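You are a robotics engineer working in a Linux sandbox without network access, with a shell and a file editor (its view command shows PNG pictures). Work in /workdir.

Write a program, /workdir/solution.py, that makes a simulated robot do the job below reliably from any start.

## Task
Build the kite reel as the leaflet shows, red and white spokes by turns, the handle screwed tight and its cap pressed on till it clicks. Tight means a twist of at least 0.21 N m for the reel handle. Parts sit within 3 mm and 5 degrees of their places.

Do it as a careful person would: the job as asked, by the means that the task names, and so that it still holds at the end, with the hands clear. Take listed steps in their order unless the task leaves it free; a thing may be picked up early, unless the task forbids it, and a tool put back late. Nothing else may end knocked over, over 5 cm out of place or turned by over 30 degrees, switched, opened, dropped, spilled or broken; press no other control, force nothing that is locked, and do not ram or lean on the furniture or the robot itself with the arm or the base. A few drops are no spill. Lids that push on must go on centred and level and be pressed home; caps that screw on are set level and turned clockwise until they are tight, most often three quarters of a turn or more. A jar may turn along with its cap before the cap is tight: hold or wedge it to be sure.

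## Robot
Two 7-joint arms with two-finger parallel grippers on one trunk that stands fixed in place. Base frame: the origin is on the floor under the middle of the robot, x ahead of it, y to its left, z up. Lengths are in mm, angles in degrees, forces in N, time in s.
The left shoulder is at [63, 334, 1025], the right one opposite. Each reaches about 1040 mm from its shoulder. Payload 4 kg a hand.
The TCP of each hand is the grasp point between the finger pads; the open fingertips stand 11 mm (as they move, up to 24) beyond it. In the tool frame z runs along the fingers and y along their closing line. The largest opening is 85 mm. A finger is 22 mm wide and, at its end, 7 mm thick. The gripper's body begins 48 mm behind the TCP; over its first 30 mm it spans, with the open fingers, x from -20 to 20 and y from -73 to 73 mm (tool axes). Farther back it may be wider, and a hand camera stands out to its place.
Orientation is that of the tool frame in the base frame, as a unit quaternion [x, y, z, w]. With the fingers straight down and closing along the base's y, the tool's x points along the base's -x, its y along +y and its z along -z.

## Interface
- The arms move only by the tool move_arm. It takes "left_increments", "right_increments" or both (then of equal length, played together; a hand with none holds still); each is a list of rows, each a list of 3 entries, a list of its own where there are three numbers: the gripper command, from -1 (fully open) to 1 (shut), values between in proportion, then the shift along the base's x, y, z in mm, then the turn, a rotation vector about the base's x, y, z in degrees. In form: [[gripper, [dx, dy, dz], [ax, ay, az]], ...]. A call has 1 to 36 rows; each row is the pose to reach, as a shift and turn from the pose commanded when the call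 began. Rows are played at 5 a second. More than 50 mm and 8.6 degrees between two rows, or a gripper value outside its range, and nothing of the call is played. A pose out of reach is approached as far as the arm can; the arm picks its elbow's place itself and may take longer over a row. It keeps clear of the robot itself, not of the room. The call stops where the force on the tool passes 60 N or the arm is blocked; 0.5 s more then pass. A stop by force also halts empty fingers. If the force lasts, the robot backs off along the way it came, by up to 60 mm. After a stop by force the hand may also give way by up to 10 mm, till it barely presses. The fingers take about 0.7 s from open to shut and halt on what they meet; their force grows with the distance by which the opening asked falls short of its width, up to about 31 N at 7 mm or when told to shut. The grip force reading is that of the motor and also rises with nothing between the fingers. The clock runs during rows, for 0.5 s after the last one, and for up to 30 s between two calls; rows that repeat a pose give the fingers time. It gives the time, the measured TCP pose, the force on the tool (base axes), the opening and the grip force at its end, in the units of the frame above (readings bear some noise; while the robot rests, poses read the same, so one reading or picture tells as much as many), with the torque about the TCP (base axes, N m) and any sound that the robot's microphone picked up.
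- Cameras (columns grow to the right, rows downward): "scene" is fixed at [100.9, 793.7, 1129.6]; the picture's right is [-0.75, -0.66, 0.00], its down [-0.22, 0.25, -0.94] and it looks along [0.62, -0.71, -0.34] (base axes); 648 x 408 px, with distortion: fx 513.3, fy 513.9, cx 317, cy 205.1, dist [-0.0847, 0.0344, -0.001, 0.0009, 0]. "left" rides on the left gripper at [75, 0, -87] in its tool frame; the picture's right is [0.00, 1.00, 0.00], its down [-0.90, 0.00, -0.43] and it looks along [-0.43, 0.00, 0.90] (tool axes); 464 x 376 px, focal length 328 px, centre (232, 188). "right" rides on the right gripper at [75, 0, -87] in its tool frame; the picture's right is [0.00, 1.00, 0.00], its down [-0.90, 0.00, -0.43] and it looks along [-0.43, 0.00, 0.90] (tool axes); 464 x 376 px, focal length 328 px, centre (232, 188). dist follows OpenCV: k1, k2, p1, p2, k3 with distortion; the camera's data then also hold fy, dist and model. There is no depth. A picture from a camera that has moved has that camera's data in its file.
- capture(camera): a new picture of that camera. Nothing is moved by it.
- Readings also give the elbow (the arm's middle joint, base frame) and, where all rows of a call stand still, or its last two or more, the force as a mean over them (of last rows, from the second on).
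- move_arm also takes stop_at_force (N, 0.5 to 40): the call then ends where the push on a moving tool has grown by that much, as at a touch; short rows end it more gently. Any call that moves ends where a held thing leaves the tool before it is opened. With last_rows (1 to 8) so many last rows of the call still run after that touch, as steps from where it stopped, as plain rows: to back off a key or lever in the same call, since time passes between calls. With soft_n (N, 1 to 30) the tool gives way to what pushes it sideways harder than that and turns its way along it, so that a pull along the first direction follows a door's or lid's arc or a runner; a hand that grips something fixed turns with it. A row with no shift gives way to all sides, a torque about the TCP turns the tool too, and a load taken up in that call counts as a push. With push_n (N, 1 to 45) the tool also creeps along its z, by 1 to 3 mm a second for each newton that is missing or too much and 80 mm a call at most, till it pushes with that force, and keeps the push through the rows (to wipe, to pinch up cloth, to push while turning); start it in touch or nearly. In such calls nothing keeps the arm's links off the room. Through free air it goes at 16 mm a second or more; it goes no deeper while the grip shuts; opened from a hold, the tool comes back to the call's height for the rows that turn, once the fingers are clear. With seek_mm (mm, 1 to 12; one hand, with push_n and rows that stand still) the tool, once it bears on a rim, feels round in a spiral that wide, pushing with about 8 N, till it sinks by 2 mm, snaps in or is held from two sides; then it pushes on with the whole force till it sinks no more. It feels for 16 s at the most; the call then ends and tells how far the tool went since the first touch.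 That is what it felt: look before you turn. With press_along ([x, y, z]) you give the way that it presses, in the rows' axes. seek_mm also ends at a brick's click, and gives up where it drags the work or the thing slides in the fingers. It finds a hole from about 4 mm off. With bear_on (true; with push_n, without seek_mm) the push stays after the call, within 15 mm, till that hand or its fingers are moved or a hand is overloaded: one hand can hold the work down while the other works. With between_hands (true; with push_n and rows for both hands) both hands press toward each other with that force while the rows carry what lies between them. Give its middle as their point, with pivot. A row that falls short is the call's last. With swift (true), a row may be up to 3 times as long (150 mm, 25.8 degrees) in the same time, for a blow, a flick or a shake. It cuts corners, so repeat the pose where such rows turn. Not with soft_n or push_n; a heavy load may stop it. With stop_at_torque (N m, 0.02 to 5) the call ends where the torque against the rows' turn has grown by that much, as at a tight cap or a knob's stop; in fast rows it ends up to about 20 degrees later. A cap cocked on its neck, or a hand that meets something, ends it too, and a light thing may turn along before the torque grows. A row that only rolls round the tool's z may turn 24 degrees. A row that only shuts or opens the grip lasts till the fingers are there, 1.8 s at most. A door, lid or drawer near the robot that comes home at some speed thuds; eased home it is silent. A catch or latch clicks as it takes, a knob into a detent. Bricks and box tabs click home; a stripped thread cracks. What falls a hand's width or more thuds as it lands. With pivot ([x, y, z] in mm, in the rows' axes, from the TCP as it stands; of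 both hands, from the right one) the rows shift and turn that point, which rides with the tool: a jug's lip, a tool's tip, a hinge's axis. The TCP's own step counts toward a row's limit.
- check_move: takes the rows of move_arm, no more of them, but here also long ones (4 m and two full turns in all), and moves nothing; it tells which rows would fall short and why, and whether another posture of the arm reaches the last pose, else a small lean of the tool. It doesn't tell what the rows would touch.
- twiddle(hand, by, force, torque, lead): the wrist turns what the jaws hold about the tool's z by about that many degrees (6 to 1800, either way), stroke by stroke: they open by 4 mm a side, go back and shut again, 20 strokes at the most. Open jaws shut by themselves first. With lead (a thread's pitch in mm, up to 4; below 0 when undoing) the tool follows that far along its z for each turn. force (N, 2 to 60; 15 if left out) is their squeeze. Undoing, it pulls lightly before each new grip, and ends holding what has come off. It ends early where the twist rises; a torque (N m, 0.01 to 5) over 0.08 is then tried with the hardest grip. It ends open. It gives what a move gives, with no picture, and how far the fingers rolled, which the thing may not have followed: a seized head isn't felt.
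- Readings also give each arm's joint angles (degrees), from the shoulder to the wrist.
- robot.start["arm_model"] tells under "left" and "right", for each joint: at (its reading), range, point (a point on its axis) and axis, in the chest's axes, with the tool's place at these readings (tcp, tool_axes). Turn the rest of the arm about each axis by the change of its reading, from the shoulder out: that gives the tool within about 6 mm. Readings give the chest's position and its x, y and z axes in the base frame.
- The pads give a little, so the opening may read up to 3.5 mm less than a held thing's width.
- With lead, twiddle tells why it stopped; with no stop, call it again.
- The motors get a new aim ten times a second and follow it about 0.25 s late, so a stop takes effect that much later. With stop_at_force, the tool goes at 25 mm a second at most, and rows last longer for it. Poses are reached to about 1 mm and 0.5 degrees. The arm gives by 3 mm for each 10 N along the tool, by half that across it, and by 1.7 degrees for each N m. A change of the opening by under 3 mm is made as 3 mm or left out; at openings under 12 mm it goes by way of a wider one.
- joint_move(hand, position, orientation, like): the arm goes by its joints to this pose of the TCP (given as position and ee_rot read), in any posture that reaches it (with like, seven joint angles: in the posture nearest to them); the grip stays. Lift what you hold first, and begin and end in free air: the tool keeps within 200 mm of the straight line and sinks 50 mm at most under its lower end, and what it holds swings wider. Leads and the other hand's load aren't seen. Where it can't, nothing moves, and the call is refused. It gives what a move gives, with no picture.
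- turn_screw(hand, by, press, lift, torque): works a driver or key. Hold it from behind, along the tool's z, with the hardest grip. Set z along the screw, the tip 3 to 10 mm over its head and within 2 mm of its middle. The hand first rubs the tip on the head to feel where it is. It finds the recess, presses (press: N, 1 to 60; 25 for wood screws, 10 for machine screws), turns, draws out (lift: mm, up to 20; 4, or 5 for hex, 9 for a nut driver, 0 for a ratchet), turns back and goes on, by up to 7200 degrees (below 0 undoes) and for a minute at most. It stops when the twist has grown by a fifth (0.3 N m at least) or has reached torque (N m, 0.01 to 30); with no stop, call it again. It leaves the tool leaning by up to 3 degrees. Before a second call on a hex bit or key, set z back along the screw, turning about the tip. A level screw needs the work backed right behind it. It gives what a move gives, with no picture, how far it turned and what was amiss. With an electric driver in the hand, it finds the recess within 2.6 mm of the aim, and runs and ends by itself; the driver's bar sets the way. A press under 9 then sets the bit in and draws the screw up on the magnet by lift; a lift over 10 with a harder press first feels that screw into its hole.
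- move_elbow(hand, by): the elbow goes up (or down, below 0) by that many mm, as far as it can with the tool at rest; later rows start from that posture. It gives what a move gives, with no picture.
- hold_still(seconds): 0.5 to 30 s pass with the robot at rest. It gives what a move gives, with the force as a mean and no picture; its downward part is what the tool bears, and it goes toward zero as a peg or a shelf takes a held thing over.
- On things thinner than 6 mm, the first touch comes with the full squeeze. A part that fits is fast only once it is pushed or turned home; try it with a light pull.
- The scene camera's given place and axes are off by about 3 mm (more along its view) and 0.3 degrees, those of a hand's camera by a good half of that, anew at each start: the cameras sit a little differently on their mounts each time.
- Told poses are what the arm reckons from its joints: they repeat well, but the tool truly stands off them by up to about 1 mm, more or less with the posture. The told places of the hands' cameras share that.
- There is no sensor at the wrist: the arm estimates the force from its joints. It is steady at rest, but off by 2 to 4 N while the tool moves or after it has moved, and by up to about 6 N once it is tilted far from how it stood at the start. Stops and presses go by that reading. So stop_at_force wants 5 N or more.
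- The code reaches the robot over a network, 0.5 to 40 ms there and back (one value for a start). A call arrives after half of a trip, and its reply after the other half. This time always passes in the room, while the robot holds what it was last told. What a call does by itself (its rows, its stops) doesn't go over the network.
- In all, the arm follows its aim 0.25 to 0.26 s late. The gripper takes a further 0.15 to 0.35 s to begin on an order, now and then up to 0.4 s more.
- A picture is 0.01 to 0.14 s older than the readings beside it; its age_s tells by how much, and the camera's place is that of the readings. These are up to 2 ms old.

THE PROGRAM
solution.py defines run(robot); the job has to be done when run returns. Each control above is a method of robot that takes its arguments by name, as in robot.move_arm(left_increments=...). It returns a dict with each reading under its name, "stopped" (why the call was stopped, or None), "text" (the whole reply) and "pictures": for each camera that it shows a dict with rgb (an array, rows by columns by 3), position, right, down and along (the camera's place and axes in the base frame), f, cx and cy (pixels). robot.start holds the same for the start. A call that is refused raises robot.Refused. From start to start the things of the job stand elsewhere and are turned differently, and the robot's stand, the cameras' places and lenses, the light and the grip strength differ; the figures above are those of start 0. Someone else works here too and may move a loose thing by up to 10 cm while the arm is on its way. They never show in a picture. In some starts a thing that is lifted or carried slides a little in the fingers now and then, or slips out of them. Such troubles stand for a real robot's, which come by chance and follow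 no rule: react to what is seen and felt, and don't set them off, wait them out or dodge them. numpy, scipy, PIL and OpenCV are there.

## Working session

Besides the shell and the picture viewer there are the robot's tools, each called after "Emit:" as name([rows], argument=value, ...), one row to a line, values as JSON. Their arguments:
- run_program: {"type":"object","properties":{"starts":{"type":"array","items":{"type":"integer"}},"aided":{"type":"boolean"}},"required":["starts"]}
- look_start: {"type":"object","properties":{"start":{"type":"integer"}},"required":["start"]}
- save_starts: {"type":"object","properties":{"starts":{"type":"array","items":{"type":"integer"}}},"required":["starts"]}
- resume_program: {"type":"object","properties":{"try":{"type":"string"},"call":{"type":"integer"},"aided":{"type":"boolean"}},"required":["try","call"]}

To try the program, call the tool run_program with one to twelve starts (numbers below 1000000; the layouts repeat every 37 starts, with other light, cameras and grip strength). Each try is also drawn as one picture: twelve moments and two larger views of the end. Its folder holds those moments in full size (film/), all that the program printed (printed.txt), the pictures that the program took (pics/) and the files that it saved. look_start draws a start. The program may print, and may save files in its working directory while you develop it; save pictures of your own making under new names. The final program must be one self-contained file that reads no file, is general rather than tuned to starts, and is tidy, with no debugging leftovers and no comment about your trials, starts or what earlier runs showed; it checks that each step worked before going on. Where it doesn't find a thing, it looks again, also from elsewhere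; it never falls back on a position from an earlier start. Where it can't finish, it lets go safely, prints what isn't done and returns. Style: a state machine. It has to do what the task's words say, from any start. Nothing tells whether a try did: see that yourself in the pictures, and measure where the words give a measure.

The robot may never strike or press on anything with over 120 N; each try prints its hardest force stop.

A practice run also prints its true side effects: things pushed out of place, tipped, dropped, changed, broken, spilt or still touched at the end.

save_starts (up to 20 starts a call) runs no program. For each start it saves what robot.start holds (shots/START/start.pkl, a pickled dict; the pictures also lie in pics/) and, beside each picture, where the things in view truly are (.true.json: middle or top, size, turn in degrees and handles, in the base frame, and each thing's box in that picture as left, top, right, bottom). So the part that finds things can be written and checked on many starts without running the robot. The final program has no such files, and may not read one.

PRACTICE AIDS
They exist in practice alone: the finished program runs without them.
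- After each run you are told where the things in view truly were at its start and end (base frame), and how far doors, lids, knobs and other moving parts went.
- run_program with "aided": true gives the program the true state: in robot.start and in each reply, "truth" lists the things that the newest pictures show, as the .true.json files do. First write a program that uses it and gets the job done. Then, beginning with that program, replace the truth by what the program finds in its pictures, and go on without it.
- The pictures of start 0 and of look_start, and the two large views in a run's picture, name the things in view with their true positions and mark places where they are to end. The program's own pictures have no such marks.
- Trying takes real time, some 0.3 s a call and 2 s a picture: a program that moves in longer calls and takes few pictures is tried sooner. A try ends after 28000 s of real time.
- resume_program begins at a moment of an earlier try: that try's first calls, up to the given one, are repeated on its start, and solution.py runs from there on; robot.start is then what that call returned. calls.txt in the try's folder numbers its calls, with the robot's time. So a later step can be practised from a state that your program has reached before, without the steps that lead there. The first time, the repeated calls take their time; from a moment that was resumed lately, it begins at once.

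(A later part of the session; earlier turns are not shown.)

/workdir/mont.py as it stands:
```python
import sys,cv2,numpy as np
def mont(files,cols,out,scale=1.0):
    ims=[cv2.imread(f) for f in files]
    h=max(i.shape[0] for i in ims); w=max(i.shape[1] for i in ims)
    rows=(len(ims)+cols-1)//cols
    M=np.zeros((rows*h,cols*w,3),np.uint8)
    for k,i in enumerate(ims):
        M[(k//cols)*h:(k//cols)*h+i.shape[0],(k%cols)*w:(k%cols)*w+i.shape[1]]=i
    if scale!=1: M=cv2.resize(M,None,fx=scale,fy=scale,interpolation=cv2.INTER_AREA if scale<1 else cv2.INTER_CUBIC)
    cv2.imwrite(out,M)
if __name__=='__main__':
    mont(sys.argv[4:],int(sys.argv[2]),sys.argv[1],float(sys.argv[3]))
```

```bash
cd /workdir; cat > tab2.py <<'E'
import json,sys,glob,pickle,os
def things(s):
    T={}
    for c in ['scene','left','right']:
        try: d=json.load(open(f'shots/{s}/pics/000_{c}.true.json'))
        except: continue
        for t in d['things']:
            k=(t['name'],tuple(t['centre']))
            if k not in T: T[k]=t
    return list(T.values())
if __name__=='__main__':
  S=sorted(int(x) for x in os.listdir('shots'))
  for n in ['reel parts board','reel disc with axle','drilled reel disc','reel hub','ball bearing','brass collar','reel handle','handle cap']:
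    print('==',n)
    o=[]
    for s in S:
        for t in things(s):
            if t['name']==n: o.append(f"{s}:{[int(x) for x in t['centre']]} y{t['yaw']:.0f} t{t['tilt']}")
    print(' | '.join(o))
  for s in S:
    sp=sorted([(t['centre'][1],t['name'][0],t['centre'][0],t['tilt']) for t in things(s) if 'spoke' in t['name']])
    d=pickle.load(open(f'shots/{s}/start.pkl','rb'))
    print(s,''.join(x[1] for x in sp),sp[0],sp[-1],d['left_position'],d['right_position'],d['left_ee_rot'], set(t['name'] for t in things(s))-{'reel parts board','reel disc with axle','drilled reel disc','reel hub','ball bearing','brass collar','reel handle','handle cap','red spoke','white spoke'})
E
python3 tab2.py
```

```text
== reel parts board
0:[688, 120, 745] y-90 t0 | 2:[688, 121, 745] y-88 t0 | 4:[697, 116, 745] y-89 t0 | 5:[695, 114, 745] y-89 t0 | 6:[685, 119, 745] y-91 t0 | 8:[688, 120, 745] y-90 t0 | 9:[680, 116, 745] y-90 t0 | 11:[689, 113, 745] y-92 t0 | 12:[688, 70, 745] y-90 t0 | 13:[683, 112, 745] y-90 t0 | 14:[679, 116, 745] y-90 t0 | 15:[701, 214, 745] y-89 t0 | 16:[688, 170, 745] y-90 t0 | 17:[688, 120, 745] y-90 t0 | 18:[688, 70, 745] y-90 t0 | 19:[694, 121, 745] y-90 t0 | 20:[682, 112, 745] y-89 t0 | 21:[693, 162, 745] y-91 t0 | 22:[688, 120, 745] y-90 t0 | 24:[686, 63, 745] y-90 t0 | 26:[688, 70, 745] y-90 t0 | 27:[686, 115, 745] y-89 t0 | 28:[699, 58, 745] y-90 t0 | 29:[688, 120, 745] y-90 t0 | 30:[688, 120, 745] y-90 t0 | 31:[687, 120, 745] y-92 t0 | 32:[688, 120, 745] y-90 t0 | 34:[688, 120, 745] y-90 t0 | 35:[688, 120, 745] y-90 t0 | 36:[688, 120, 745] y-90 t0 | 37:[688, 120, 745] y-90 t0 | 38:[688, 118, 745] y-90 t0 | 46:[680, 116, 745] y-90 t0
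== reel disc with axle
0:[633, 148, 813] y1 t0 | 1:[638, 118, 813] y-90 t0 | 2:[638, 119, 813] y-88 t0 | 3:[638, 120, 813] y-90 t0 | 4:[647, 115, 813] y-89 t0 | 5:[645, 113, 813] y-89 t0 | 6:[696, 121, 813] y-91 t0 | 7:[638, 120, 813] y-90 t0 | 8:[638, 120, 813] y-90 t0 | 9:[630, 116, 813] y-90 t0 | 10:[632, 109, 813] y-89 t0 | 11:[639, 114, 813] y-92 t0 | 12:[638, 70, 813] y-90 t0 | 13:[633, 112, 813] y-90 t0 | 14:[629, 117, 813] y-90 t0 | 15:[683, 228, 813] y-95 t0 | 16:[638, 170, 813] y-90 t0 | 17:[638, 120, 813] y-90 t0 | 18:[638, 70, 813] y-90 t0 | 19:[644, 121, 813] y-90 t0 | 20:[638, 130, 813] y-176 t0 | 21:[643, 163, 813] y-91 t0 | 22:[707, 136, 813] y87 t0 | 23:[651, 222, 813] y-14 t0 | 24:[636, 63, 813] y-90 t0 | 25:[698, 175, 813] y93 t0 | 26:[638, 70, 813] y-90 t0 | 27:[636, 114, 813] y-89 t0 | 28:[673, 83, 813] y180 t0 | 29:[638, 120, 813] y-90 t0 | 30:[736, 129, 813] y-3 t0 | 31:[637, 122, 813] y-92 t0 | 32:[638, 120, 813] y-90 t0 | 33:[702, 109, 813] y-157 t0 | 34:[638, 120, 813] y-90 t0 | 35:[699, 144, 813] y-178 t0 | 36:[638, 120, 813] y-90 t0 | 37:[633, 148, 813] y1 t0 | 38:[638, 118, 813] y-90 t0 | 46:[630, 116, 813] y-90 t0
== drilled reel disc
0:[623, -40, 757] y-88 t0 | 1:[703, -100, 757] y-94 t0 | 2:[639, -86, 757] y-71 t0 | 3:[743, -116, 757] y161 t0 | 4:[725, -108, 757] y-143 t0 | 5:[613, -88, 757] y-173 t0 | 6:[590, -98, 757] y1 t0 | 7:[578, -105, 757] y72 t0 | 8:[633, -85, 757] y-73 t0 | 9:[568, -97, 757] y87 t0 | 10:[697, -127, 757] y-96 t0 | 11:[698, -263, 757] y-92 t0 | 12:[663, -115, 757] y-3 t0 | 13:[604, -97, 757] y100 t0 | 14:[694, -112, 757] y13 t0 | 15:[619, 5, 757] y-173 t0 | 16:[596, -84, 757] y-13 t0 | 17:[633, -85, 757] y-73 t0 | 18:[684, -124, 757] y-87 t0 | 19:[737, -111, 757] y-166 t0 | 20:[748, -121, 757] y-58 t0 | 21:[635, -42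, 757] y-74 t0 | 22:[624, -78, 757] y-20 t0 | 23:[673, 3, 757] y90 t0 | 24:[631, -142, 757] y-73 t0 | 25:[594, -47, 757] y10 t0 | 26:[591, -168, 757] y-91 t0 | 27:[634, -91, 757] y-72 t0 | 28:[680, -136, 757] y-63 t0 | 29:[633, -85, 757] y-73 t0 | 30:[712, -98, 757] y-126 t0 | 31:[571, -105, 757] y-50 t0 | 32:[633, -85, 757] y-73 t0 | 33:[683, -131, 757] y-91 t0 | 34:[709, -82, 757] y166 t0 | 35:[623, -104, 757] y-10 t0 | 36:[685, -129, 757] y92 t0 | 37:[623, -40, 757] y-88 t0 | 38:[703, -100, 757] y-94 t0 | 46:[568, -98, 757] y87 t0
== reel hub
0:[524, 453, 776] y42 t0 | 1:[529, 249, 776] y-34 t0 | 2:[524, 256, 776] y62 t0 | 3:[521, 255, 776] y-47 t0 | 4:[744, 340, 776] y-130 t0 | 5:[726, 386, 776] y53 t0 | 6:[550, 214, 776] y20 t0 | 7:[597, 244, 776] y-107 t0 | 8:[731, 453, 776] y7 t0 | 9:[590, 591, 750] y92 t90 | 10:[578, 290, 776] y-135 t0 | 11:[568, 243, 776] y-115 t0 | 12:[721, 422, 776] y76 t0 | 13:[548, 325, 776] y-35 t0 | 14:[746, 567, 767] y58 t0 | 15:[695, 664, 767] y91 t0 | 16:[525, 318, 776] y83 t0 | 17:[719, 411, 776] y-154 t0 | 18:[579, 260, 776] y-49 t0 | 19:[507, 61, 767] y-167 t0 | 20:[514, 150, 776] y147 t0 | 21:[732, 489, 776] y110 t0 | 22:[579, 65, 776] y50 t0 | 23:[611, 541, 776] y34 t0 | 24:[564, 204, 776] y119 t0 | 25:[747, 558, 776] y180 t0 | 26:[742, 379, 776] y25 t0 | 27:[574, 238, 776] y-144 t0 | 28:[541, 148, 776] y-61 t0 | 29:[722, 341, 776] y114 t0 | 30:[724, 433, 776] y21 t0 | 31:[526, 320, 776] y15 t0 | 32:[738, 293, 776] y44 t0 | 33:[706, 306, 776] y35 t0 | 34:[531, 333, 776] y-95 t0 | 35:[692, 318, 776] y0 t0 | 36:[531, 281, 776] y0 t0 | 37:[524, 453, 776] y42 t0 | 38:[529, 249, 776] y-34 t0 | 46:[590, 591, 750] y91 t90
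== ball bearing
0:[532, 353, 748] y68 t0 | 1:[615, 415, 748] y161 t0 | 2:[547, 388, 748] y101 t0 | 3:[534, 337, 748] y167 t0 | 4:[555, 344, 748] y-46 t0 | 5:[530, 389, 748] y76 t0 | 6:[612, 385, 748] y81 t0 | 7:[592, 337, 748] y-35 t0 | 8:[583, 392, 748] y-90 t0 | 9:[531, 351, 748] y-41 t0 | 10:[590, 383, 748] y2 t0 | 11:[601, 343, 748] y7 t0 | 12:[537, 367, 748] y145 t0 | 13:[605, 379, 748] y85 t0 | 14:[601, 377, 748] y-41 t0 | 15:[593, 448, 748] y29 t0 | 16:[605, 424, 748] y-79 t0 | 17:[543, 388, 748] y-117 t0 | 18:[550, 346, 748] y-62 t0 | 19:[574, 361, 748] y-90 t0 | 20:[558, 350, 748] y-89 t0 | 21:[566, 413, 748] y-41 t0 | 22:[549, 350, 748] y-136 t0 | 23:[532, 463, 748] y-130 t0 | 24:[532, 311, 748] y44 t0 | 25:[546, 453, 748] y-98 t0 | 26:[561, 298, 748] y100 t0 | 27:[571, 349, 748] y-159 t0 | 28:[599, 295, 748] y-19 t0 | 29:[609, 385, 748] y-30 t0 | 30:[600, 340, 748] y178 t0 | 31:[605, 363, 748] y-34 t0 | 32:[542, 357, 748] y-4 t0 | 33:[595, 423, 748] y-116 t0 | 34:[581, 364, 748] y-176 t0 | 35:[567, 337, 748] y-150 t0 | 36:[553, 336, 748] y17 t0 | 37:[532, 353, 748] y68 t0 | 38:[615, 416, 748] y161 t0 | 46:[531, 351, 748] y-41 t0
== brass collar
0:[568, 435, 750] y-90 t0 | 1:[551, 363, 750] y-103 t0 | 2:[560, 432, 750] y-88 t0 | 3:[582, 382, 750] y-146 t0 | 4:[574, 430, 750] y-89 t0 | 5:[606, 427, 750] y148 t0 | 6:[617, 433, 750] y-171 t0 | 7:[575, 400, 750] y166 t0 | 8:[530, 413, 750] y-166 t0 | 9:[583, 422, 750] y-25 t0 | 10:[558, 423, 750] y-89 t0 | 11:[561, 402, 750] y74 t0 | 12:[604, 381, 750] y75 t0 | 13:[557, 399, 750] y35 t0 | 14:[538, 345, 750] y-59 t0 | 15:[588, 493, 750] y130 t0 | 16:[589, 470, 750] y87 t0 | 17:[610, 389, 750] y-180 t0 | 18:[617, 335, 750] y-157 t0 | 19:[594, 414, 750] y-93 t0 | 20:[557, 425, 750] y-89 t0 | 21:[554, 467, 750] y76 t0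 | 22:[528, 397, 750] y-100 t0 | 23:[568, 535, 750] y-90 t0 | 24:[609, 351, 750] y-72 t0 | 25:[595, 448, 750] y58 t0 | 26:[538, 357, 750] y-56 t0 | 27:[565, 405, 750] y173 t0 | 28:[580, 374, 750] y-90 t0 | 29:[551, 379, 750] y1 t0 | 30:[531, 410, 750] y179 t0 | 31:[558, 430, 750] y132 t0 | 32:[594, 405, 750] y-54 t0 | 33:[547, 413, 750] y-107 t0 | 34:[547, 432, 750] y-168 t0 | 35:[608, 432, 750] y79 t0 | 36:[598, 380, 750] y82 t0 | 37:[568, 435, 750] y-90 t0 | 38:[551, 363, 750] y-103 t0 | 46:[583, 422, 750] y-25 t0
== reel handle
0:[581, -283, 760] y90 t90 | 1:[695, -271, 760] y47 t90 | 2:[669, -317, 759] y-86 t76 | 3:[721, -268, 760] y159 t90 | 4:[617, -276, 760] y125 t90 | 5:[750, -261, 760] y-179 t90 | 6:[643, -264, 760] y-17 t90 | 7:[638, -251, 760] y56 t90 | 8:[704, -306, 760] y46 t91 | 9:[691, -263, 760] y-155 t90 | 10:[618, -282, 760] y-94 t90 | 11:[565, -371, 751] y82 t90 | 12:[681, -310, 760] y-162 t90 | 13:[611, -255, 760] y-171 t90 | 14:[684, -263, 760] y-100 t90 | 15:[751, -12, 760] y-112 t90 | 16:[658, -327, 751] y93 t90 | 17:[671, -250, 760] y-1 t90 | 18:[582, -372, 758] y-90 t102 | 19:[724, -292, 760] y-145 t90 | 20:[676, -314, 760] y81 t90 | 21:[598, -253, 760] y-170 t90 | 22:[658, -249, 760] y86 t90 | 23:[631, -226, 750] y-88 t90 | 24:[737, -308, 760] y-101 t90 | 25:[728, -230, 760] y76 t90 | 26:[649, -304, 760] y-123 t90 | 27:[605, -309, 760] y-145 t90 | 28:[715, -364, 760] y118 t90 | 29:[650, -351, 751] y-62 t90 | 30:[606, -294, 760] y50 t90 | 31:[635, -273, 760] y-168 t90 | 32:[624, -231, 760] y-157 t90 | 33:[661, -269, 760] y97 t90 | 34:[617, -244, 760] y-144 t90 | 35:[689, -443, 751] y-85 t90 | 36:[682, -278, 760] y157 t90 | 37:[581, -284, 760] y90 t90 | 38:[695, -270, 760] y47 t90 | 46:[691, -263, 760] y-155 t90
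== handle cap
0:[548, -234, 752] y-179 t0 | 1:[626, -301, 752] y87 t0 | 2:[560, -271, 752] y-158 t0 | 3:[624, -288, 752] y-57 t0 | 4:[575, -220, 752] y-89 t0 | 5:[620, -328, 749] y-145 t23 | 6:[526, -305, 752] y-158 t0 | 7:[588, -243, 752] y-166 t0 | 8:[523, -227, 752] y98 t0 | 9:[585, -313, 752] y81 t0 | 10:[508, -299, 749] y-134 t24 | 11:[549, -259, 752] y35 t0 | 12:[610, -275, 752] y-75 t0 | 13:[515, -303, 752] y-19 t0 | 14:[621, -311, 752] y66 t0 | 15:[594, -141, 752] y-123 t0 | 16:[603, -226, 752] y-156 t0 | 17:[608, -289, 752] y-78 t0 | 18:[532, -260, 752] y82 t0 | 19:[608, -282, 752] y-128 t0 | 20:[584, -143, 752] y-11 t0 | 21:[543, -193, 752] y-96 t0 | 22:[538, -269, 752] y87 t0 | 23:[553, -158, 752] y-157 t0 | 24:[538, -332, 752] y-145 t0 | 25:[612, -243, 752] y127 t0 | 26:[570, -357, 752] y168 t0 | 27:[587, -249, 752] y-92 t0 | 28:[559, -316, 752] y41 t0 | 29:[527, -275, 752] y77 t0 | 30:[519, -247, 752] y18 t0 | 31:[527, -288, 752] y-134 t0 | 32:[553, -306, 752] y175 t0 | 33:[546, -286, 752] y-121 t0 | 34:[534, -251, 752] y-71 t0 | 35:[575, -271, 752] y-171 t0 | 36:[613, -279, 752] y-123 t0 | 37:[548, -234, 752] y-179 t0 | 38:[626, -301, 752] y87 t0 | 46:[585, -313, 752] y81 t0
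0 wrrwwr (255.0, 'w', 653.0, 0) (495.0, 'r', 653.0, 0) [429.2, 456.9, 1060.3] [454.9, -68.3, 1029.7] [0.0, 1.0, 0.0, 0.0] set()
1 wrrwwr (253.0, 'w', 654.0, 0) (493.0, 'r', 656.0, 0) [547.3, 502.8, 986.0] [452.0, -84.6, 1075.2] [0.001, 1.0, 0.0, 0.0] set()
2 wrrwwr (255.0, 'w', 650.0, 0) (494.0, 'r', 644.0, 0) [519.8, 401.9, 1032.3] [375.8, -23.0, 1038.8] [0.001, 1.0, 0.0, 0.001] set()
3 wrrwwr (255.0, 'w', 653.0, 0) (495.0, 'r', 653.0, 0) [506.8, 499.3, 1016.3] [451.2, -85.2, 1080.8] [0.0, 1.0, 0.0, 0.0] set()
4 wrrwwr (251.0, 'w', 661.0, 0) (491.0, 'r', 658.0, 0) [491.5, 471.6, 1040.1] [376.1, -7.4, 1008.9] [0.001, 1.0, 0.0, 0.0] set()
5 wrrwwr (249.0, 'w', 657.0, 0) (488.0, 'r', 654.0, 0) [496.5, 332.2, 986.6] [375.0, -33.3, 1092.3] [0.001, 1.0, 0.001, 0.001] set()
6 wrrwwr (255.0, 'w', 653.0, 0) (495.0, 'r', 658.0, 0) [506.8, 369.4, 1026.2] [376.0, -10.8, 1061.2] [0.0, 1.0, 0.0, 0.0] set()
7 wrrwwr (255.0, 'w', 653.0, 0) (495.0, 'r', 653.0, 0) [520.3, 519.1, 1023.1] [374.9, -28.1, 1026.6] [-0.003, 1.0, -0.003, 0.001] set()
8 wrrwwr (255.0, 'w', 653.0, 0) (495.0, 'r', 653.0, 0) [545.1, 452.0, 984.2] [458.1, -41.7, 993.7] [0.0, 1.0, 0.0, 0.0] set()
9 wrrwwr (251.0, 'w', 645.0, 0) (491.0, 'r', 647.0, 0) [449.1, 307.2, 1070.9] [374.2, -37.1, 1036.0] [-0.002, 1.0, 0.0, 0.001] set()
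10 wrrwwr (245.0, 'w', 645.0, 0) (485.0, 'r', 642.0, 0) [459.8, 426.9, 1044.0] [373.6, -45.8, 1055.7] [0.0, 1.0, 0.0, 0.0] set()
11 wrrwwr (249.0, 'w', 658.0, 0) (489.0, 'r', 666.0, 0) [481.8, 409.0, 1019.0] [375.6, -29.5, 1011.8] [0.0, 1.0, 0.0, 0.0] set()
12 wrrwwr (205.0, 'w', 653.0, 0) (445.0, 'r', 653.0, 0) [523.0, 320.8, 1029.7] [374.9, -32.3, 1068.6] [0.001, 1.0, 0.0, 0.0] set()
13 wrrwwr (247.0, 'w', 650.0, 0) (487.0, 'r', 651.0, 0) [478.1, 405.9, 1003.4] [375.6, -20.0, 1036.3] [0.0, 1.0, 0.0, 0.0] set()
14 wrrwwr (252.0, 'w', 645.0, 0) (492.0, 'r', 646.0, 0) [533.4, 410.8, 1004.2] [375.6, -25.2, 1012.7] [-0.001, 1.0, 0.0, 0.0] set()
15 wrrwwr (348.0, 'w', 665.0, 0) (588.0, 'r', 662.0, 0) [478.8, 437.5, 1085.0] [459.0, -28.2, 986.3] [0.0, 1.0, 0.001, 0.001] set()
16 wrrwwr (305.0, 'w', 653.0, 0) (545.0, 'r', 653.0, 0) [532.8, 442.5, 1010.2] [376.6, -8.6, 1026.6] [0.0, 1.0, 0.0, 0.0] set()
17 wrrwwr (255.0, 'w', 653.0, 0) (495.0, 'r', 653.0, 0) [555.2, 378.2, 997.2] [374.3, -36.6, 1053.1] [0.0, 1.0, 0.0, 0.0] set()
18 wrrwwr (205.0, 'w', 653.0, 0) (445.0, 'r', 653.0, 0) [490.5, 317.5, 1008.5] [445.2, -113.7, 1090.0] [0.0, 1.0, 0.0, 0.002] set()
19 wrrwwr (256.0, 'w', 659.0, 0) (496.0, 'r', 659.0, 0) [499.2, 371.6, 1062.9] [374.0, -43.1, 1020.8] [0.0, 1.0, 0.0, 0.0] set()
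20 wrrwwr (247.0, 'w', 645.0, 0) (487.0, 'r', 641.0, 0) [492.2, 450.8, 1001.7] [374.3, -29.5, 1026.7] [0.001, 1.0, 0.0, 0.0] set()
21 wrrwwr (297.0, 'w', 659.0, 0) (537.0, 'r', 662.0, 0) [486.7, 395.4, 1060.5] [374.8, -31.3, 1054.2] [0.001, 1.0, 0.0, 0.001] set()
22 wrrwwr (255.0, 'w', 653.0, 0) (495.0, 'r', 653.0, 0) [477.3, 381.4, 1042.6] [373.8, -41.0, 1031.0] [0.001, 1.0, 0.001, 0.0] set()
23 wrrwwr (355.0, 'w', 653.0, 0) (595.0, 'r', 653.0, 0) [502.1, 560.0, 1038.1] [375.9, -13.0, 1048.6] [0.001, 1.0, 0.0, 0.0] set()
24 wrrwwr (198.0, 'w', 652.0, 0) (438.0, 'r', 652.0, 0) [532.1, 332.5, 1001.2] [373.9, -41.6, 1036.8] [-0.001, 1.0, 0.001, 0.001] set()
25 wrrwwr (296.0, 'w', 654.0, 0) (536.0, 'r', 656.0, 0) [490.3, 390.4, 1084.6] [376.2, 3.2, 1074.0] [0.001, 1.0, 0.0, 0.0] set()
26 wrrwwr (205.0, 'w', 653.0, 0) (445.0, 'r', 653.0, 0) [501.5, 312.1, 1000.6] [444.1, -117.5, 1075.8] [0.001, 1.0, 0.0, 0.0] set()
27 wrrwwr (249.0, 'w', 649.0, 0) (489.0, 'r', 645.0, 0) [497.0, 382.8, 1038.8] [374.1, -37.7, 1075.2] [0.0, 1.0, 0.0, 0.001] set()
28 wrrwwr (193.0, 'w', 664.0, 0) (433.0, 'r', 665.0, 0) [459.0, 291.7, 1027.1] [454.2, -70.5, 1082.0] [0.0, 1.0, 0.0, 0.001] set()
29 wrrwwr (255.0, 'w', 653.0, 0) (495.0, 'r', 653.0, 0) [471.3, 393.8, 1014.9] [374.8, -26.3, 1090.9] [0.001, 1.0, 0.0, 0.001] set()
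30 wrrwwr (255.0, 'w', 653.0, 0) (495.0, 'r', 653.0, 0) [477.2, 407.0, 1022.2] [376.3, -18.1, 990.4] [0.0, 1.0, 0.0, 0.001] set()
31 wrrwwr (256.0, 'w', 656.0, 0) (496.0, 'r', 664.0, 0) [468.0, 409.8, 1017.0] [534.8, -92.9, 1019.7] [-0.001, 1.0, 0.001, 0.001] set()
32 wrrwwr (255.0, 'w', 653.0, 0) (495.0, 'r', 653.0, 0) [566.4, 379.5, 1008.3] [376.3, -10.6, 1056.2] [0.0, 1.0, 0.0, 0.001] set()
33 wrrwwr (247.0, 'w', 649.0, 0) (487.0, 'r', 647.0, 0) [424.4, 339.2, 1096.1] [375.0, -32.0, 1077.1] [0.0, 1.0, -0.001, 0.002] set()
34 wrrwwr (255.0, 'w', 653.0, 0) (495.0, 'r', 653.0, 0) [487.7, 383.0, 987.9] [376.2, -13.3, 1005.4] [0.0, 1.0, 0.0, 0.0] set()
35 wrrwwr (255.0, 'w', 653.0, 0) (495.0, 'r', 653.0, 0) [448.4, 431.9, 1034.4] [454.6, -70.5, 1014.5] [0.002, 1.0, 0.001, 0.001] set()
36 wrrwwr (255.0, 'w', 653.0, 0) (495.0, 'r', 653.0, 0) [461.8, 424.3, 1094.6] [452.7, -80.3, 1050.8] [0.002, 1.0, 0.0, 0.001] set()
37 wrrwwr (255.0, 'w', 653.0, 0) (495.0, 'r', 653.0, 0) [508.8, 366.8, 1055.6] [452.8, -77.9, 1048.5] [0.001, 1.0, -0.001, 0.001] set()
38 wrrwwr (253.0, 'w', 654.0, 0) (493.0, 'r', 656.0, 0) [495.5, 462.8, 1020.4] [533.6, -102.1, 1003.9] [0.001, 1.0, 0.0, 0.001] set()
46 wrrwwr (251.0, 'w', 645.0, 0) (491.0, 'r', 647.0, 0) [449.2, 412.7, 1030.4] [450.1, -94.7, 1028.7] [0.001, 1.0, 0.0, 0.0] set()
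```

```bash
cd /workdir; cat > geo.py <<'E'
import numpy as np, cv2, pickle
def ray(p,u,v):
    x=(u-p['cx'])/p['f']; y=(v-p['cy'])/p.get('fy',p['f'])
    if 'dist' in p:
        q=cv2.undistortPoints(np.array([[[x,y]]],float),np.eye(3),np.array(p['dist'],float))[0,0]; x,y=q
    d=np.array(p['along'])+x*np.array(p['right'])+y*np.array(p['down'])
    return np.array(p['position'],float),d/np.linalg.norm(d)
def onz(p,u,v,z):
    o,d=ray(p,u,v); return o+d*(z-o[2])/d[2]
E
python3 -c "
from geo import *
p=pickle.load(open('shots/0/start.pkl','rb'))['scene']
print(onz(p,193,210,735),onz(p,320,172,735))
p=pickle.load(open('shots/1/start.pkl','rb'))['scene']
print(onz(p,373,203,735),onz(p,528,268,735))
print(p['position'])
"
cat > solution.py <<'E'
import numpy as np, pickle
from scipy.spatial.transform import Rotation as Rot
DOWN=Rot.from_quat([0,1,0,0])
class A:
    def __init__(s,robot):
        s.r=robot; s.last=robot.start
        s.cmd={h:(np.array(robot.start[h+'_position'],float),Rot.from_quat(robot.start[h+'_ee_rot'])) for h in('left','right')}
        s.g={'left':-1,'right':-1}
    def go(s,h,p,R=None,g=None,step=45,**kw):
        p0,R0=s.cmd[h]
        if R is None:R=R0
        if g is None:g=s.g[h]
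        p=np.array(p,float); rv=(R*R0.inv()).as_rotvec(degrees=True)
        n=max(1,int(np.ceil(max(np.linalg.norm(p-p0)/step,np.linalg.norm(rv)/8))))
        rows=[[g,list((p-p0)*(i+1)/n),list(rv*(i+1)/n)] for i in range(n)]
        r=s.r.move_arm(**{h+'_increments':rows},**kw)
        s.cmd[h]=(p,R); s.g[h]=g; s.last=r
        print(h,p,'->',r[h+'_position'],r['stopped'],r[h+'_joint angles'],r.get('pictures',{}).keys())
        return r
def run(robot):
    a=A(robot)
    print(robot.start.keys())
    r=a.go('left',[500,450,1060],DOWN)
    print(r['text']); print(r.keys())
    a.go('right',[500,-250,1060],DOWN)
    T=Rot.from_euler('y',-35,degrees=True)*DOWN
    for p in ([700,100,1020],[800,30,930],[800,170,930],[780,30,860],[780,170,860]):
        r=a.go('left',p,T)
        r=robot.capture(camera='left')
    print(r['text']); print(r.keys())
    a.go('left',[600,400,1020],DOWN)
E
```

```text
Traceback (most recent call last):
  File "<string>", line 3, in <module>
    p=pickle.load(open('shots/0/start.pkl','rb'))['scene']
      ~~~~~~~~~~~~~~~~~~~~~~~~~~~~~~~~~~~~~~~~~~~^^^^^^^^^
KeyError: 'scene'
```

```bash
cd /workdir; python3 -c "
from geo import *
p=pickle.load(open('shots/0/start.pkl','rb'))['pictures']['scene']
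print(onz(p,193,210,735),onz(p,320,172,735))
p=pickle.load(open('shots/1/start.pkl','rb'))['pictures']['scene']
print(onz(p,373,203,735),onz(p,528,268,735))
print(p['position'])
p=pickle.load(open('shots/3/start.pkl','rb'))['pictures']['scene']
print(onz(p,1673-1296,190,735),onz(p,1832-1296,250,735))
"
```

```text
[1015.58322688  173.59495092  735.        ] [1003.26858471 -244.32467217  735.        ]
[900.00354054 219.43805821 735.        ] [ 929.09566183 -202.71760534  735.        ]
[ 174.  -633.7 1166.2]
[954.47339386 197.19878093 735.        ] [ 990.79142903 -219.36263936  735.        ]
```

```bash
cd /workdir; python3 - <<'E'
s=open('solution.py').read()
i=s.index('def run')
s=s[:i]+'''def run(robot):
    a=A(robot)
    print(robot.start.keys())
    r=a.go('left',[500,450,1060],DOWN)
    print(r['text']); print(r.keys())
    a.go('right',[500,-100,1060],DOWN)
    T=Rot.from_euler('y',-38,degrees=True)*DOWN
    for p in ([780,-30,1010],[930,-130,1000],[930,-30,1000],[930,70,1000],[890,70,900],[890,-30,900],[890,-130,900]):
        r=a.go('right',p,T)
        r=robot.capture(camera='right')
    print(r['text']); print(r.keys())
    a.go('right',[700,-130,1000],DOWN)
'''
open('solution.py','w').write(s)
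E
```

```text
(no output)
```

Emit:
run_program(starts=[0], aided=true)

```text
start 0: the program ran to its end; ended at 16 s after 17 calls; force stops 0; side effects: none; picture: runs/003_start0/film.png
truly, at the start (base frame, mm): reel disc with axle middle [633.0, 148.0, 813.0], turned 1.0 degrees; reel hub middle [524.0, 453.0, 776.0], turned 42.0 degrees; drilled reel disc middle [623.0, -40.0, 757.0], turned -88.0 degrees; ball bearing middle [532.0, 353.0, 748.0], turned 68.0 degrees; brass collar middle [568.0, 435.0, 750.0], turned -90.0 degrees; red spoke middle [653.0, 495.0, 787.0], turned -90.0 degrees; white spoke middle [653.0, 447.0, 787.0], turned -90.0 degrees; red spoke middle [653.0, 303.0, 787.0], turned -90.0 degrees; white spoke middle [653.0, 399.0, 787.0], turned -90.0 degrees; red spoke middle [653.0, 351.0, 787.0], turned -90.0 degrees; white spoke middle [653.0, 255.0, 787.0], turned -90.0 degrees; reel handle middle [581.0, -283.0, 760.0], turned 90.0 degrees; handle cap middle [548.0, -234.0, 752.0], turned -179.0 degrees; reel parts board middle [688.0, 120.0, 745.0], turned -90.0 degrees
truly, at the end (base frame, mm): reel disc with axle middle [633.0, 148.0, 813.0], turned 1.0 degrees; reel hub middle [524.0, 453.0, 776.0], turned 42.0 degrees; drilled reel disc middle [623.0, -40.0, 757.0], turned -88.0 degrees; ball bearing middle [532.0, 353.0, 748.0], turned 68.0 degrees; brass collar middle [568.0, 435.0, 750.0], turned -90.0 degrees; red spoke middle [653.0, 495.0, 787.0], turned -90.0 degrees; white spoke middle [653.0, 447.0, 787.0], turned -90.0 degrees; red spoke middle [653.0, 303.0, 787.0], turned -90.0 degrees; white spoke middle [653.0, 399.0, 787.0], turned -90.0 degrees; red spoke middle [653.0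, 351.0, 787.0], turned -90.0 degrees; white spoke middle [653.0, 255.0, 787.0], turned -90.0 degrees; reel handle middle [581.0, -283.0, 760.0], turned 90.0 degrees; handle cap middle [548.0, -234.0, 752.0], turned -179.0 degrees
w', 'chest position', 'chest axes', 'truth', 'pictures', 'arm_model'])
left [ 500.  450. 1060.] -> [500.4, 449.9, 1059.0] None [25.4, 30.9, 69.4, 80.4, -28.7, 88.1, -137.9] dict_keys([])
clock: 1.1
left_position: [500.4, 449.9, 1059.0]
left_ee_rot: [0.0, 1.0, 0.0, -0.002]
left_ft_force: [1.2, -0.4, 1.0]
left_wrist_torque: [0.01, 0.19, -0.07]
left_finger_gap: 85.3
left_gripper_force: 0.1
left_joint angles: [25.4, 30.9, 69.4, 80.4, -28.7, 88.1, -137.9]
left_elbow: [264.0, 243.9, 1383.0]
right_position: [454.9, -68.4, 1029.9]
right_ee_rot: [0.001, 1.0, 0.002, 0.0]
right_ft_force: [-0.1, 0.3, 0.2]
right_wrist_torque: [-0.02, 0.07, 0.02]
right_finger_gap: 85.3
right_gripper_force: 0.1
right_joint angles: [25.0, 24.1, -12.8, 79.4, 5.2, 77.0, 142.0]
right_elbow: [216.9, -262.8, 1409.0]
left joints allow a turn about the tool's z of: [340.0, -60.0]
chest position: [-0.0, -0.0, 1025.0]
chest axes: [[1.0, -0.0001, 0.0], [0.0001, 1.0, 0.0], [0.0, 0.0, 1.0]]
dict_keys(['stopped', 'text', 'clock', 'left_position', 'left_ee_rot', 'left_ft_force', 'left_wrist_torque', 'left_finger_gap', 'left_gripper_force', 'left_joint angles', 'left_elbow', 'right_position', 'right_ee_rot', 'right_ft_force', 'right_wrist_torque', 'right_finger_gap', 'right_gripper_force', 'right_joint angles', 'right_elbow', "left joints allow a turn about the tool's z of", 'chest position', 'chest axes', 'truth', 'pictures'])
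right [ 500. -100. 1060.] -> [500.2, -99.9, 1059.3] None [20.1, 26.7, -12.2, 69.9, 5.2, 84.0, 148.4] dict_keys([])
right [ 780.  -30. 1010.] -> [778.9, -29.6, 1010.5] None [28.8, 45.7, -1.3, 56.0, 25.5, 47.2, 138.2] dict_keys([])
right [ 930. -130. 1000.] -> [923.5, -127.3, 1000.4] None [16.4, 71.2, -8.5, 3.9, 19.5, 68.2, 162.2] dict_keys([])
right [ 930.  -30. 1000.] -> [921.8, -116.4, 1000.0] None [17.4, 72.5, -8.3, 1.1, 19.6, 69.6, 161.9] dict_keys([])
right [ 930.   70. 1000.] -> [920.3, -106.2, 999.1] None [18.2, 72.6, -8.0, 1.1, 19.7, 69.3, 161.2] dict_keys([])
right [890.  70. 900.] -> [880.1, -105.7, 899.2] None [18.3, 60.2, -3.2, 47.3, 23.7, 37.4, 146.7] dict_keys([])
right [890. -30. 900.] -> [880.4, -204.9, 898.6] None [7.9, 56.3, -7.6, 56.4, 24.0, 30.9, 153.5] dict_keys([])
right [ 890. -130.  900.] -> [880.1, -305.2, 898.3] None [-4.1, 55.2, -14.1, 60.1, 24.0, 28.2, 162.6] dict_keys([])
taken
dict_keys(['stopped', 'text', 'taken', 'truth', 'pictures'])
right [ 700. -130. 1000.] -> [690.9, -305.8, 999.6] None [-4.4, 48.9, -19.5, 41.9, 14.5, 89.6, 171.5] dict_keys([])
```

```bash
cd /workdir; ls runs/003_start0 runs/003_start0/pics; cat runs/003_start0/calls.txt; python3 mont.py v/m1.png 3 1.3 runs/003_start0/pics/*right.png
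```

```text
runs/003_start0:
calls.txt
film
film.png
pics
printed.txt
solution.py

runs/003_start0/pics:
000_left.json
000_left.png
000_right.json
000_right.png
000_scene.json
000_scene.png
004_right.json
004_right.png
007_right.json
007_right.png
009_right.json
009_right.png
011_right.json
011_right.png
013_right.json
013_right.png
016_right.json
016_right.png
018_right.json
018_right.png
1 1.1 s move_arm
2 2.0 s move_arm
3 4.1 s move_arm
4 4.1 s capture
5 6.4 s move_arm
6 6.4 s capture
7 7.5 s move_arm
8 7.5 s capture
9 8.6 s move_arm
10 8.6 s capture
11 10.3 s move_arm
12 10.4 s capture
13 12.2 s move_arm
14 12.3 s capture
15 14.2 s move_arm
16 14.2 s capture
17 15.8 s move_arm
```

View /workdir/v/m1.png

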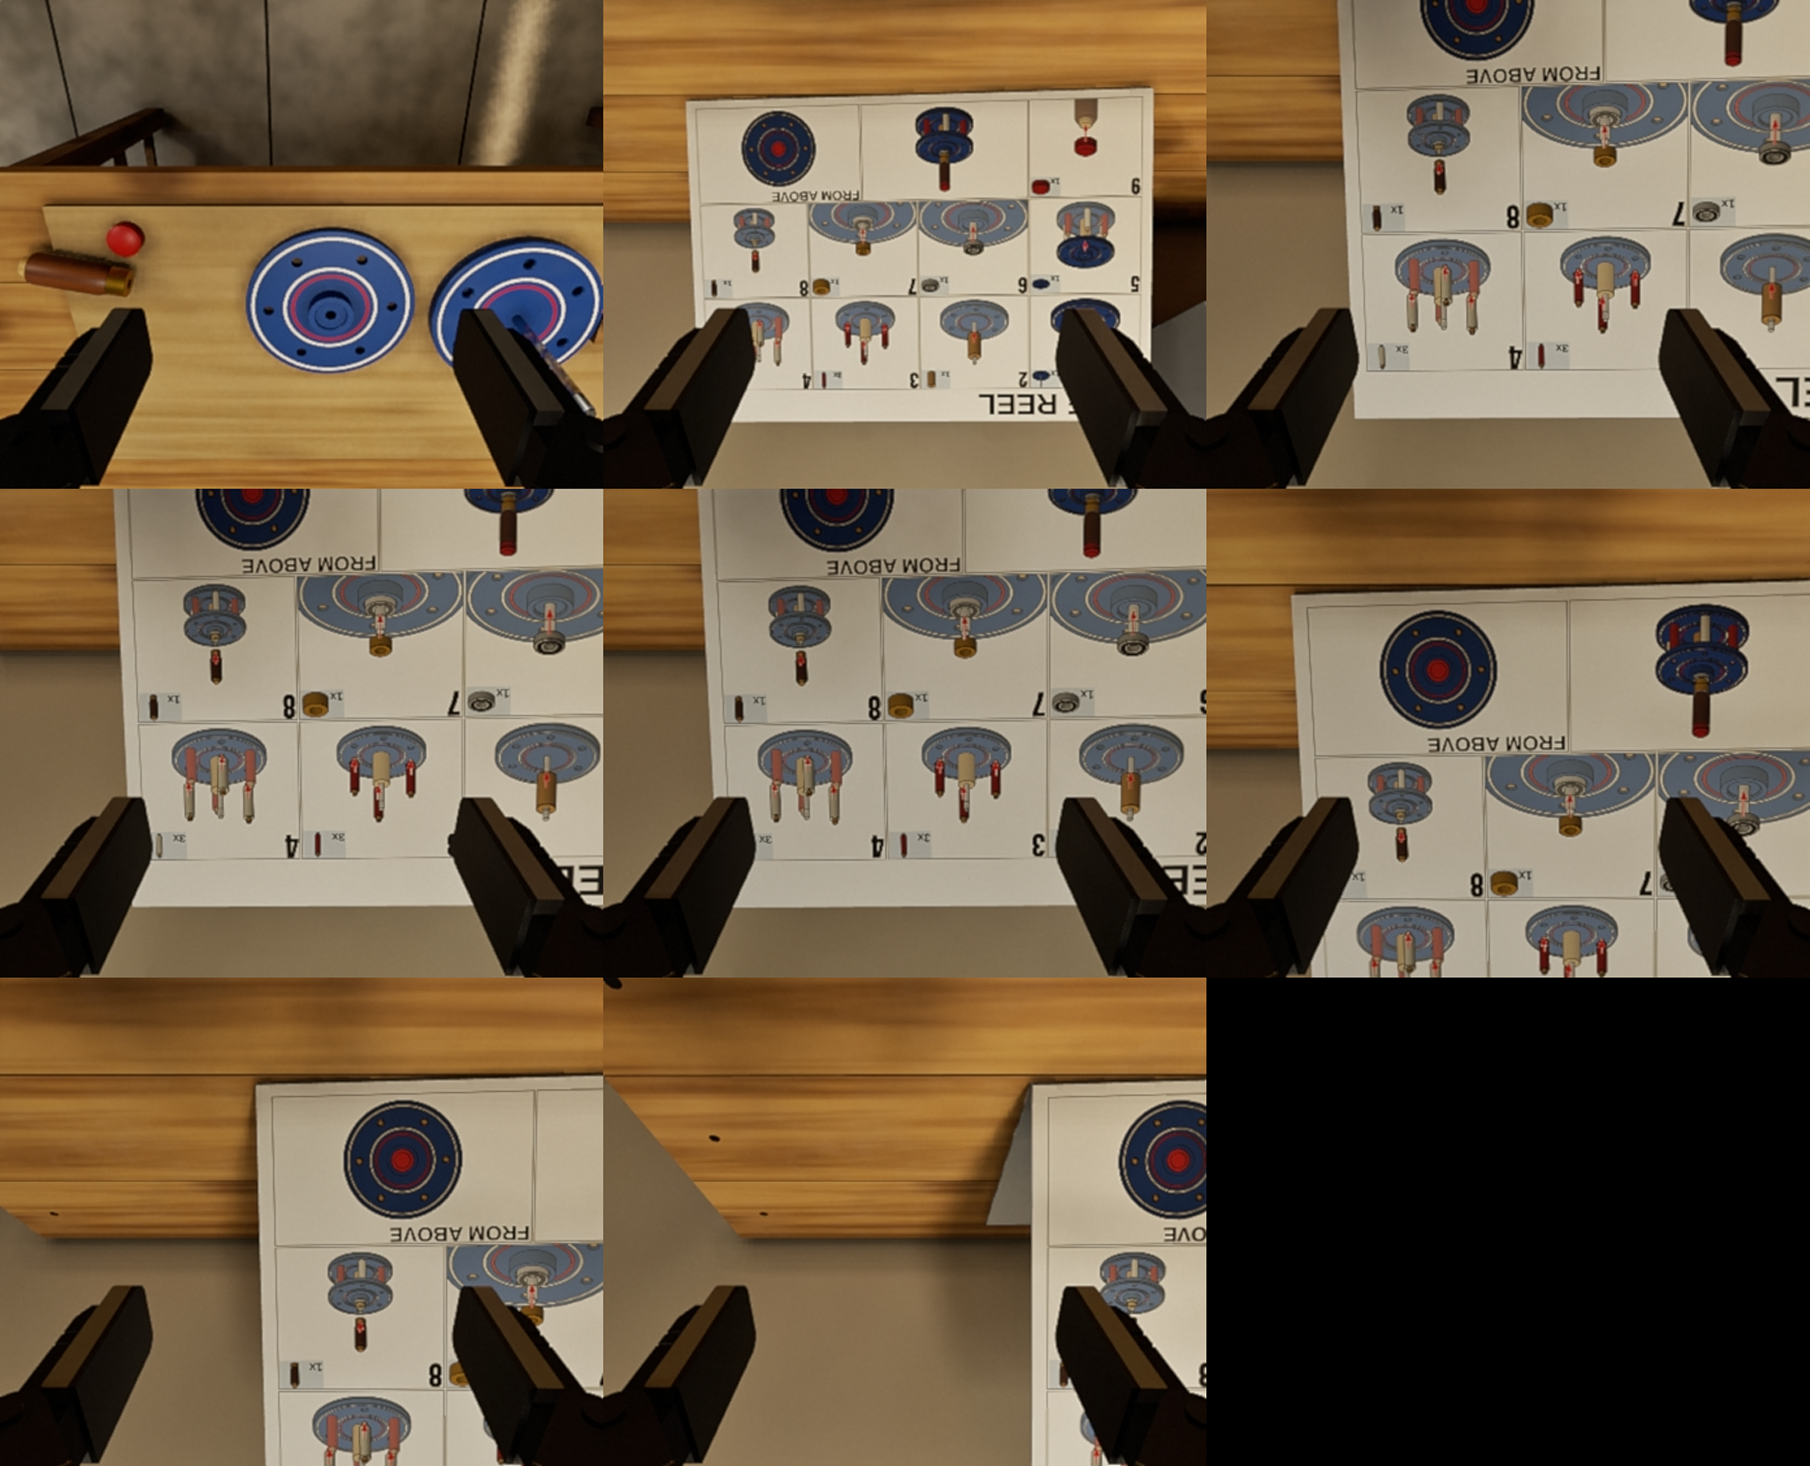

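```bash
cd /workdir; python3 - <<'E'
s=open('solution.py').read()
i=s.index('def run')
s=s[:i]+'''def run(robot):
    a=A(robot)
    def cap(h):
        r=robot.capture(camera=h); print('cap',r['taken'])
    def tilt(d,yaw=0): return Rot.from_euler('z',yaw,degrees=True)*Rot.from_euler('y',-d,degrees=True)*DOWN
    def look(h,pt,dist,d,yaw=0,off=0):
        R=tilt(d,yaw); M=R.as_matrix()
        al=M@np.array([-0.43-off*0.9*-1,0,0.9+off*0.43]); al/=np.linalg.norm(al)
        cam=np.array(pt)-al*dist
        p=cam-M@np.array([75,0,-87])
        a.go(h,p,R); cap(h)
    a.go('right',[500,-300,1060],DOWN)
    a.go('left',[600,300,1060],DOWN)
    T=tilt(38)
    for p in ([850,110,1000],[900,110,950],[900,110,870]):
        a.go('left',p,T); cap('left')
    a.go('left',[800,148,1000],DOWN)
    look('left',[633,148,756],250,-25)
    look('left',[633,148,881],150,0)
    look('left',[633,148,830],220,35)
    a.go('left',[600,300,1000],DOWN)
    look('left',[653,399,829],150,0)
    look('left',[653,399,800],180,35)
    a.go('left',[560,400,950],DOWN)
    look('left',[524,453,809],140,0)
    a.go('left',[560,353,950],DOWN)
    look('left',[532,353,750],150,0)
    a.go('left',[560,400,950],DOWN)
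    look('left',[568,435,750],200,-20)
    a.go('left',[500,450,1000],DOWN)
    a.go('right',[600,-100,1000],DOWN)
    look('right',[623,-40,760],220,-25)
    look('right',[623,-40,760],160,0)
    look('right',[623,-40,760],200,35)
    a.go('right',[600,-250,950],DOWN)
    look('right',[581,-283,760],160,-25)
    look('right',[548,-234,760],150,20)
    a.go('right',[600,-250,950],DOWN)
    look('right',[581,-240,760],170,35,-80)
    a.go('right',[600,-250,950],DOWN)
    look('right',[581,-330,760],170,35,70)
    a.go('right',[600,-250,950],DOWN)
'''
open('solution.py','w').write(s)
E
```

```text
(no output)
```

Emit:
run_program(starts=[0], aided=true)

```text
start 0: the program ran to its end; ended at 60 s after 49 calls; force stops 1, the hardest at 66 N; side effects: none; picture: runs/004_start0/film.png
truly, at the start (base frame, mm): reel disc with axle middle [633.0, 148.0, 813.0], turned 1.0 degrees; reel hub middle [524.0, 453.0, 776.0], turned 42.0 degrees; drilled reel disc middle [623.0, -40.0, 757.0], turned -88.0 degrees; ball bearing middle [532.0, 353.0, 748.0], turned 68.0 degrees; brass collar middle [568.0, 435.0, 750.0], turned -90.0 degrees; red spoke middle [653.0, 495.0, 787.0], turned -90.0 degrees; white spoke middle [653.0, 447.0, 787.0], turned -90.0 degrees; red spoke middle [653.0, 303.0, 787.0], turned -90.0 degrees; white spoke middle [653.0, 399.0, 787.0], turned -90.0 degrees; red spoke middle [653.0, 351.0, 787.0], turned -90.0 degrees; white spoke middle [653.0, 255.0, 787.0], turned -90.0 degrees; reel handle middle [581.0, -283.0, 760.0], turned 90.0 degrees; handle cap middle [548.0, -234.0, 752.0], turned -179.0 degrees; reel parts board middle [688.0, 120.0, 745.0], turned -90.0 degrees
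truly, at the end (base frame, mm): reel disc with axle middle [561.0, 202.0, 813.0], turned -1.0 degrees; reel hub middle [524.0, 453.0, 776.0], turned 42.0 degrees; drilled reel disc middle [623.0, -40.0, 757.0], turned -88.0 degrees; ball bearing middle [512.0, 355.0, 746.0], turned 71.0 degrees; brass collar middle [568.0, 435.0, 750.0], turned -90.0 degrees; red spoke middle [653.0, 495.0, 787.0], turned -90.0 degrees; white spoke middle [653.0, 447.0, 787.0], turned -91.0 degrees; red spoke middle [608.0, 299.0, 758.0], turned -85.0 degrees; white spoke middle [604.0, 394.0, 758.0], turned 28.0 degrees; red spoke middle [611.0, 343.0, 758.0], turned -75.0 degrees; white spoke middle [653.0, 255.0, 787.0], turned -90.0 degrees; reel handle middle [585.0, -284.0, 760.0], turned -14.0 degrees; handle cap middle [548.0, -234.0, 752.0], turned -179.0 degrees; reel parts board middle [688.0, 120.0, 745.0], turned -90.0 degrees
truly, parts that move: meter cupboard door turns from 0 (shut) to 105 (open) degrees: 0 at the start, 0 to 0 on the way, 0 at the end
64590032 453.         848.32253422] -> [599.7, 421.3, 761.1] None [31.5, 76.0, 79.3, 118.6, -113.9, 74.2, -85.7] dict_keys([])
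cap 
left [560. 353. 950.] -> [621.7, 321.1, 864.4] None [48.5, 65.5, 89.3, 113.8, -96.7, 68.2, -108.0] dict_keys([])
left [542.3348932  353.         798.34557238] -> [613.4, 320.3, 762.9] stopped in row 4 (left hand): the force on the tool passed its limit at 66 N (the readings are from after the stop); the commanded pose is now the measured one [44.2, 75.7, 77.9, 120.2, -118.0, 69.7, -95.1] dict_keys([])
cap 
left [560. 400. 950.] -> [631.4, 366.0, 912.2] None [41.5, 60.9, 92.0, 111.1, -94.5, 73.6, -104.6] dict_keys([])
left [589.42197859 435.         841.6619042 ] -> [666.0, 403.3, 827.6] None [28.7, 71.4, 85.0, 86.4, -82.9, 79.3, -122.6] dict_keys([])
cap 
left [ 500.  450. 1000.] -> [572.8, 416.3, 963.1] None [38.5, 52.3, 98.6, 115.3, -85.3, 78.1, -97.1] dict_keys([])
right [ 600. -100. 1000.] -> [600.3, -100.8, 1000.5] None [17.8, 41.3, -11.5, 55.2, 7.4, 84.0, 152.7] dict_keys([])
right [652.1417256  -40.         869.44517468] -> [632.2, -62.1, 916.9] None [21.3, 71.7, -11.7, 8.3, 4.4, 114.4, 154.8] dict_keys([])
cap 
right [629.02388608 -40.         817.36861054] -> [609.5, -62.1, 866.1] None [18.5, 45.7, -17.9, 74.9, 21.2, 54.3, 138.0] dict_keys([])
cap 
right [560.20210594 -40.         830.12296592] -> [540.9, -62.8, 878.2] None [82.3, 43.6, 55.3, 120.4, 50.2, -5.3, 81.6] dict_keys([])
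cap 
right [ 600. -250.  950.] -> [580.4, -272.5, 998.6] None [-14.1, 28.7, -33.0, 83.3, 19.3, 64.1, 158.4] dict_keys([])
right [ 610.70451732 -283.          809.4478142 ] -> [590.9, -305.1, 857.9] None [-10.2, 55.0, -28.6, 62.1, 20.2, 83.6, 164.3] dict_keys([])
cap 
right [ 541.17646328 -234.          808.96471926] -> [521.4, -256.2, 856.7] None [26.6, 25.1, 17.8, 128.6, 54.6, -2.2, 112.7] dict_keys([])
cap 
right [ 600. -250.  950.] -> [580.1, -271.7, 998.5] None [-16.5, 29.8, -37.5, 83.0, 21.9, 65.0, 156.0] dict_keys([])
right [ 574.6310056  -203.87963785  815.36732176] -> [554.8, -225.6, 862.8] None [43.6, 50.5, 16.1, 82.5, 30.5, 69.2, 52.3] dict_keys([])
cap 
right [ 600. -250.  950.] -> [580.5, -272.4, 998.4] None [-17.5, 29.9, -39.0, 83.4, 22.9, 64.6, 155.6] dict_keys([])
right [ 568.45552987 -364.46564842  815.36732176] -> [559.7, -349.2, 907.9] None [-51.8, 99.7, -129.0, 104.3, 87.6, 96.6, 175.3] dict_keys([])
cap 
right [ 600. -250.  950.] -> [591.0, -233.6, 1042.9] None [-10.9, 53.7, -78.0, 54.7, 58.0, 109.6, 115.6] dict_keys([])
```

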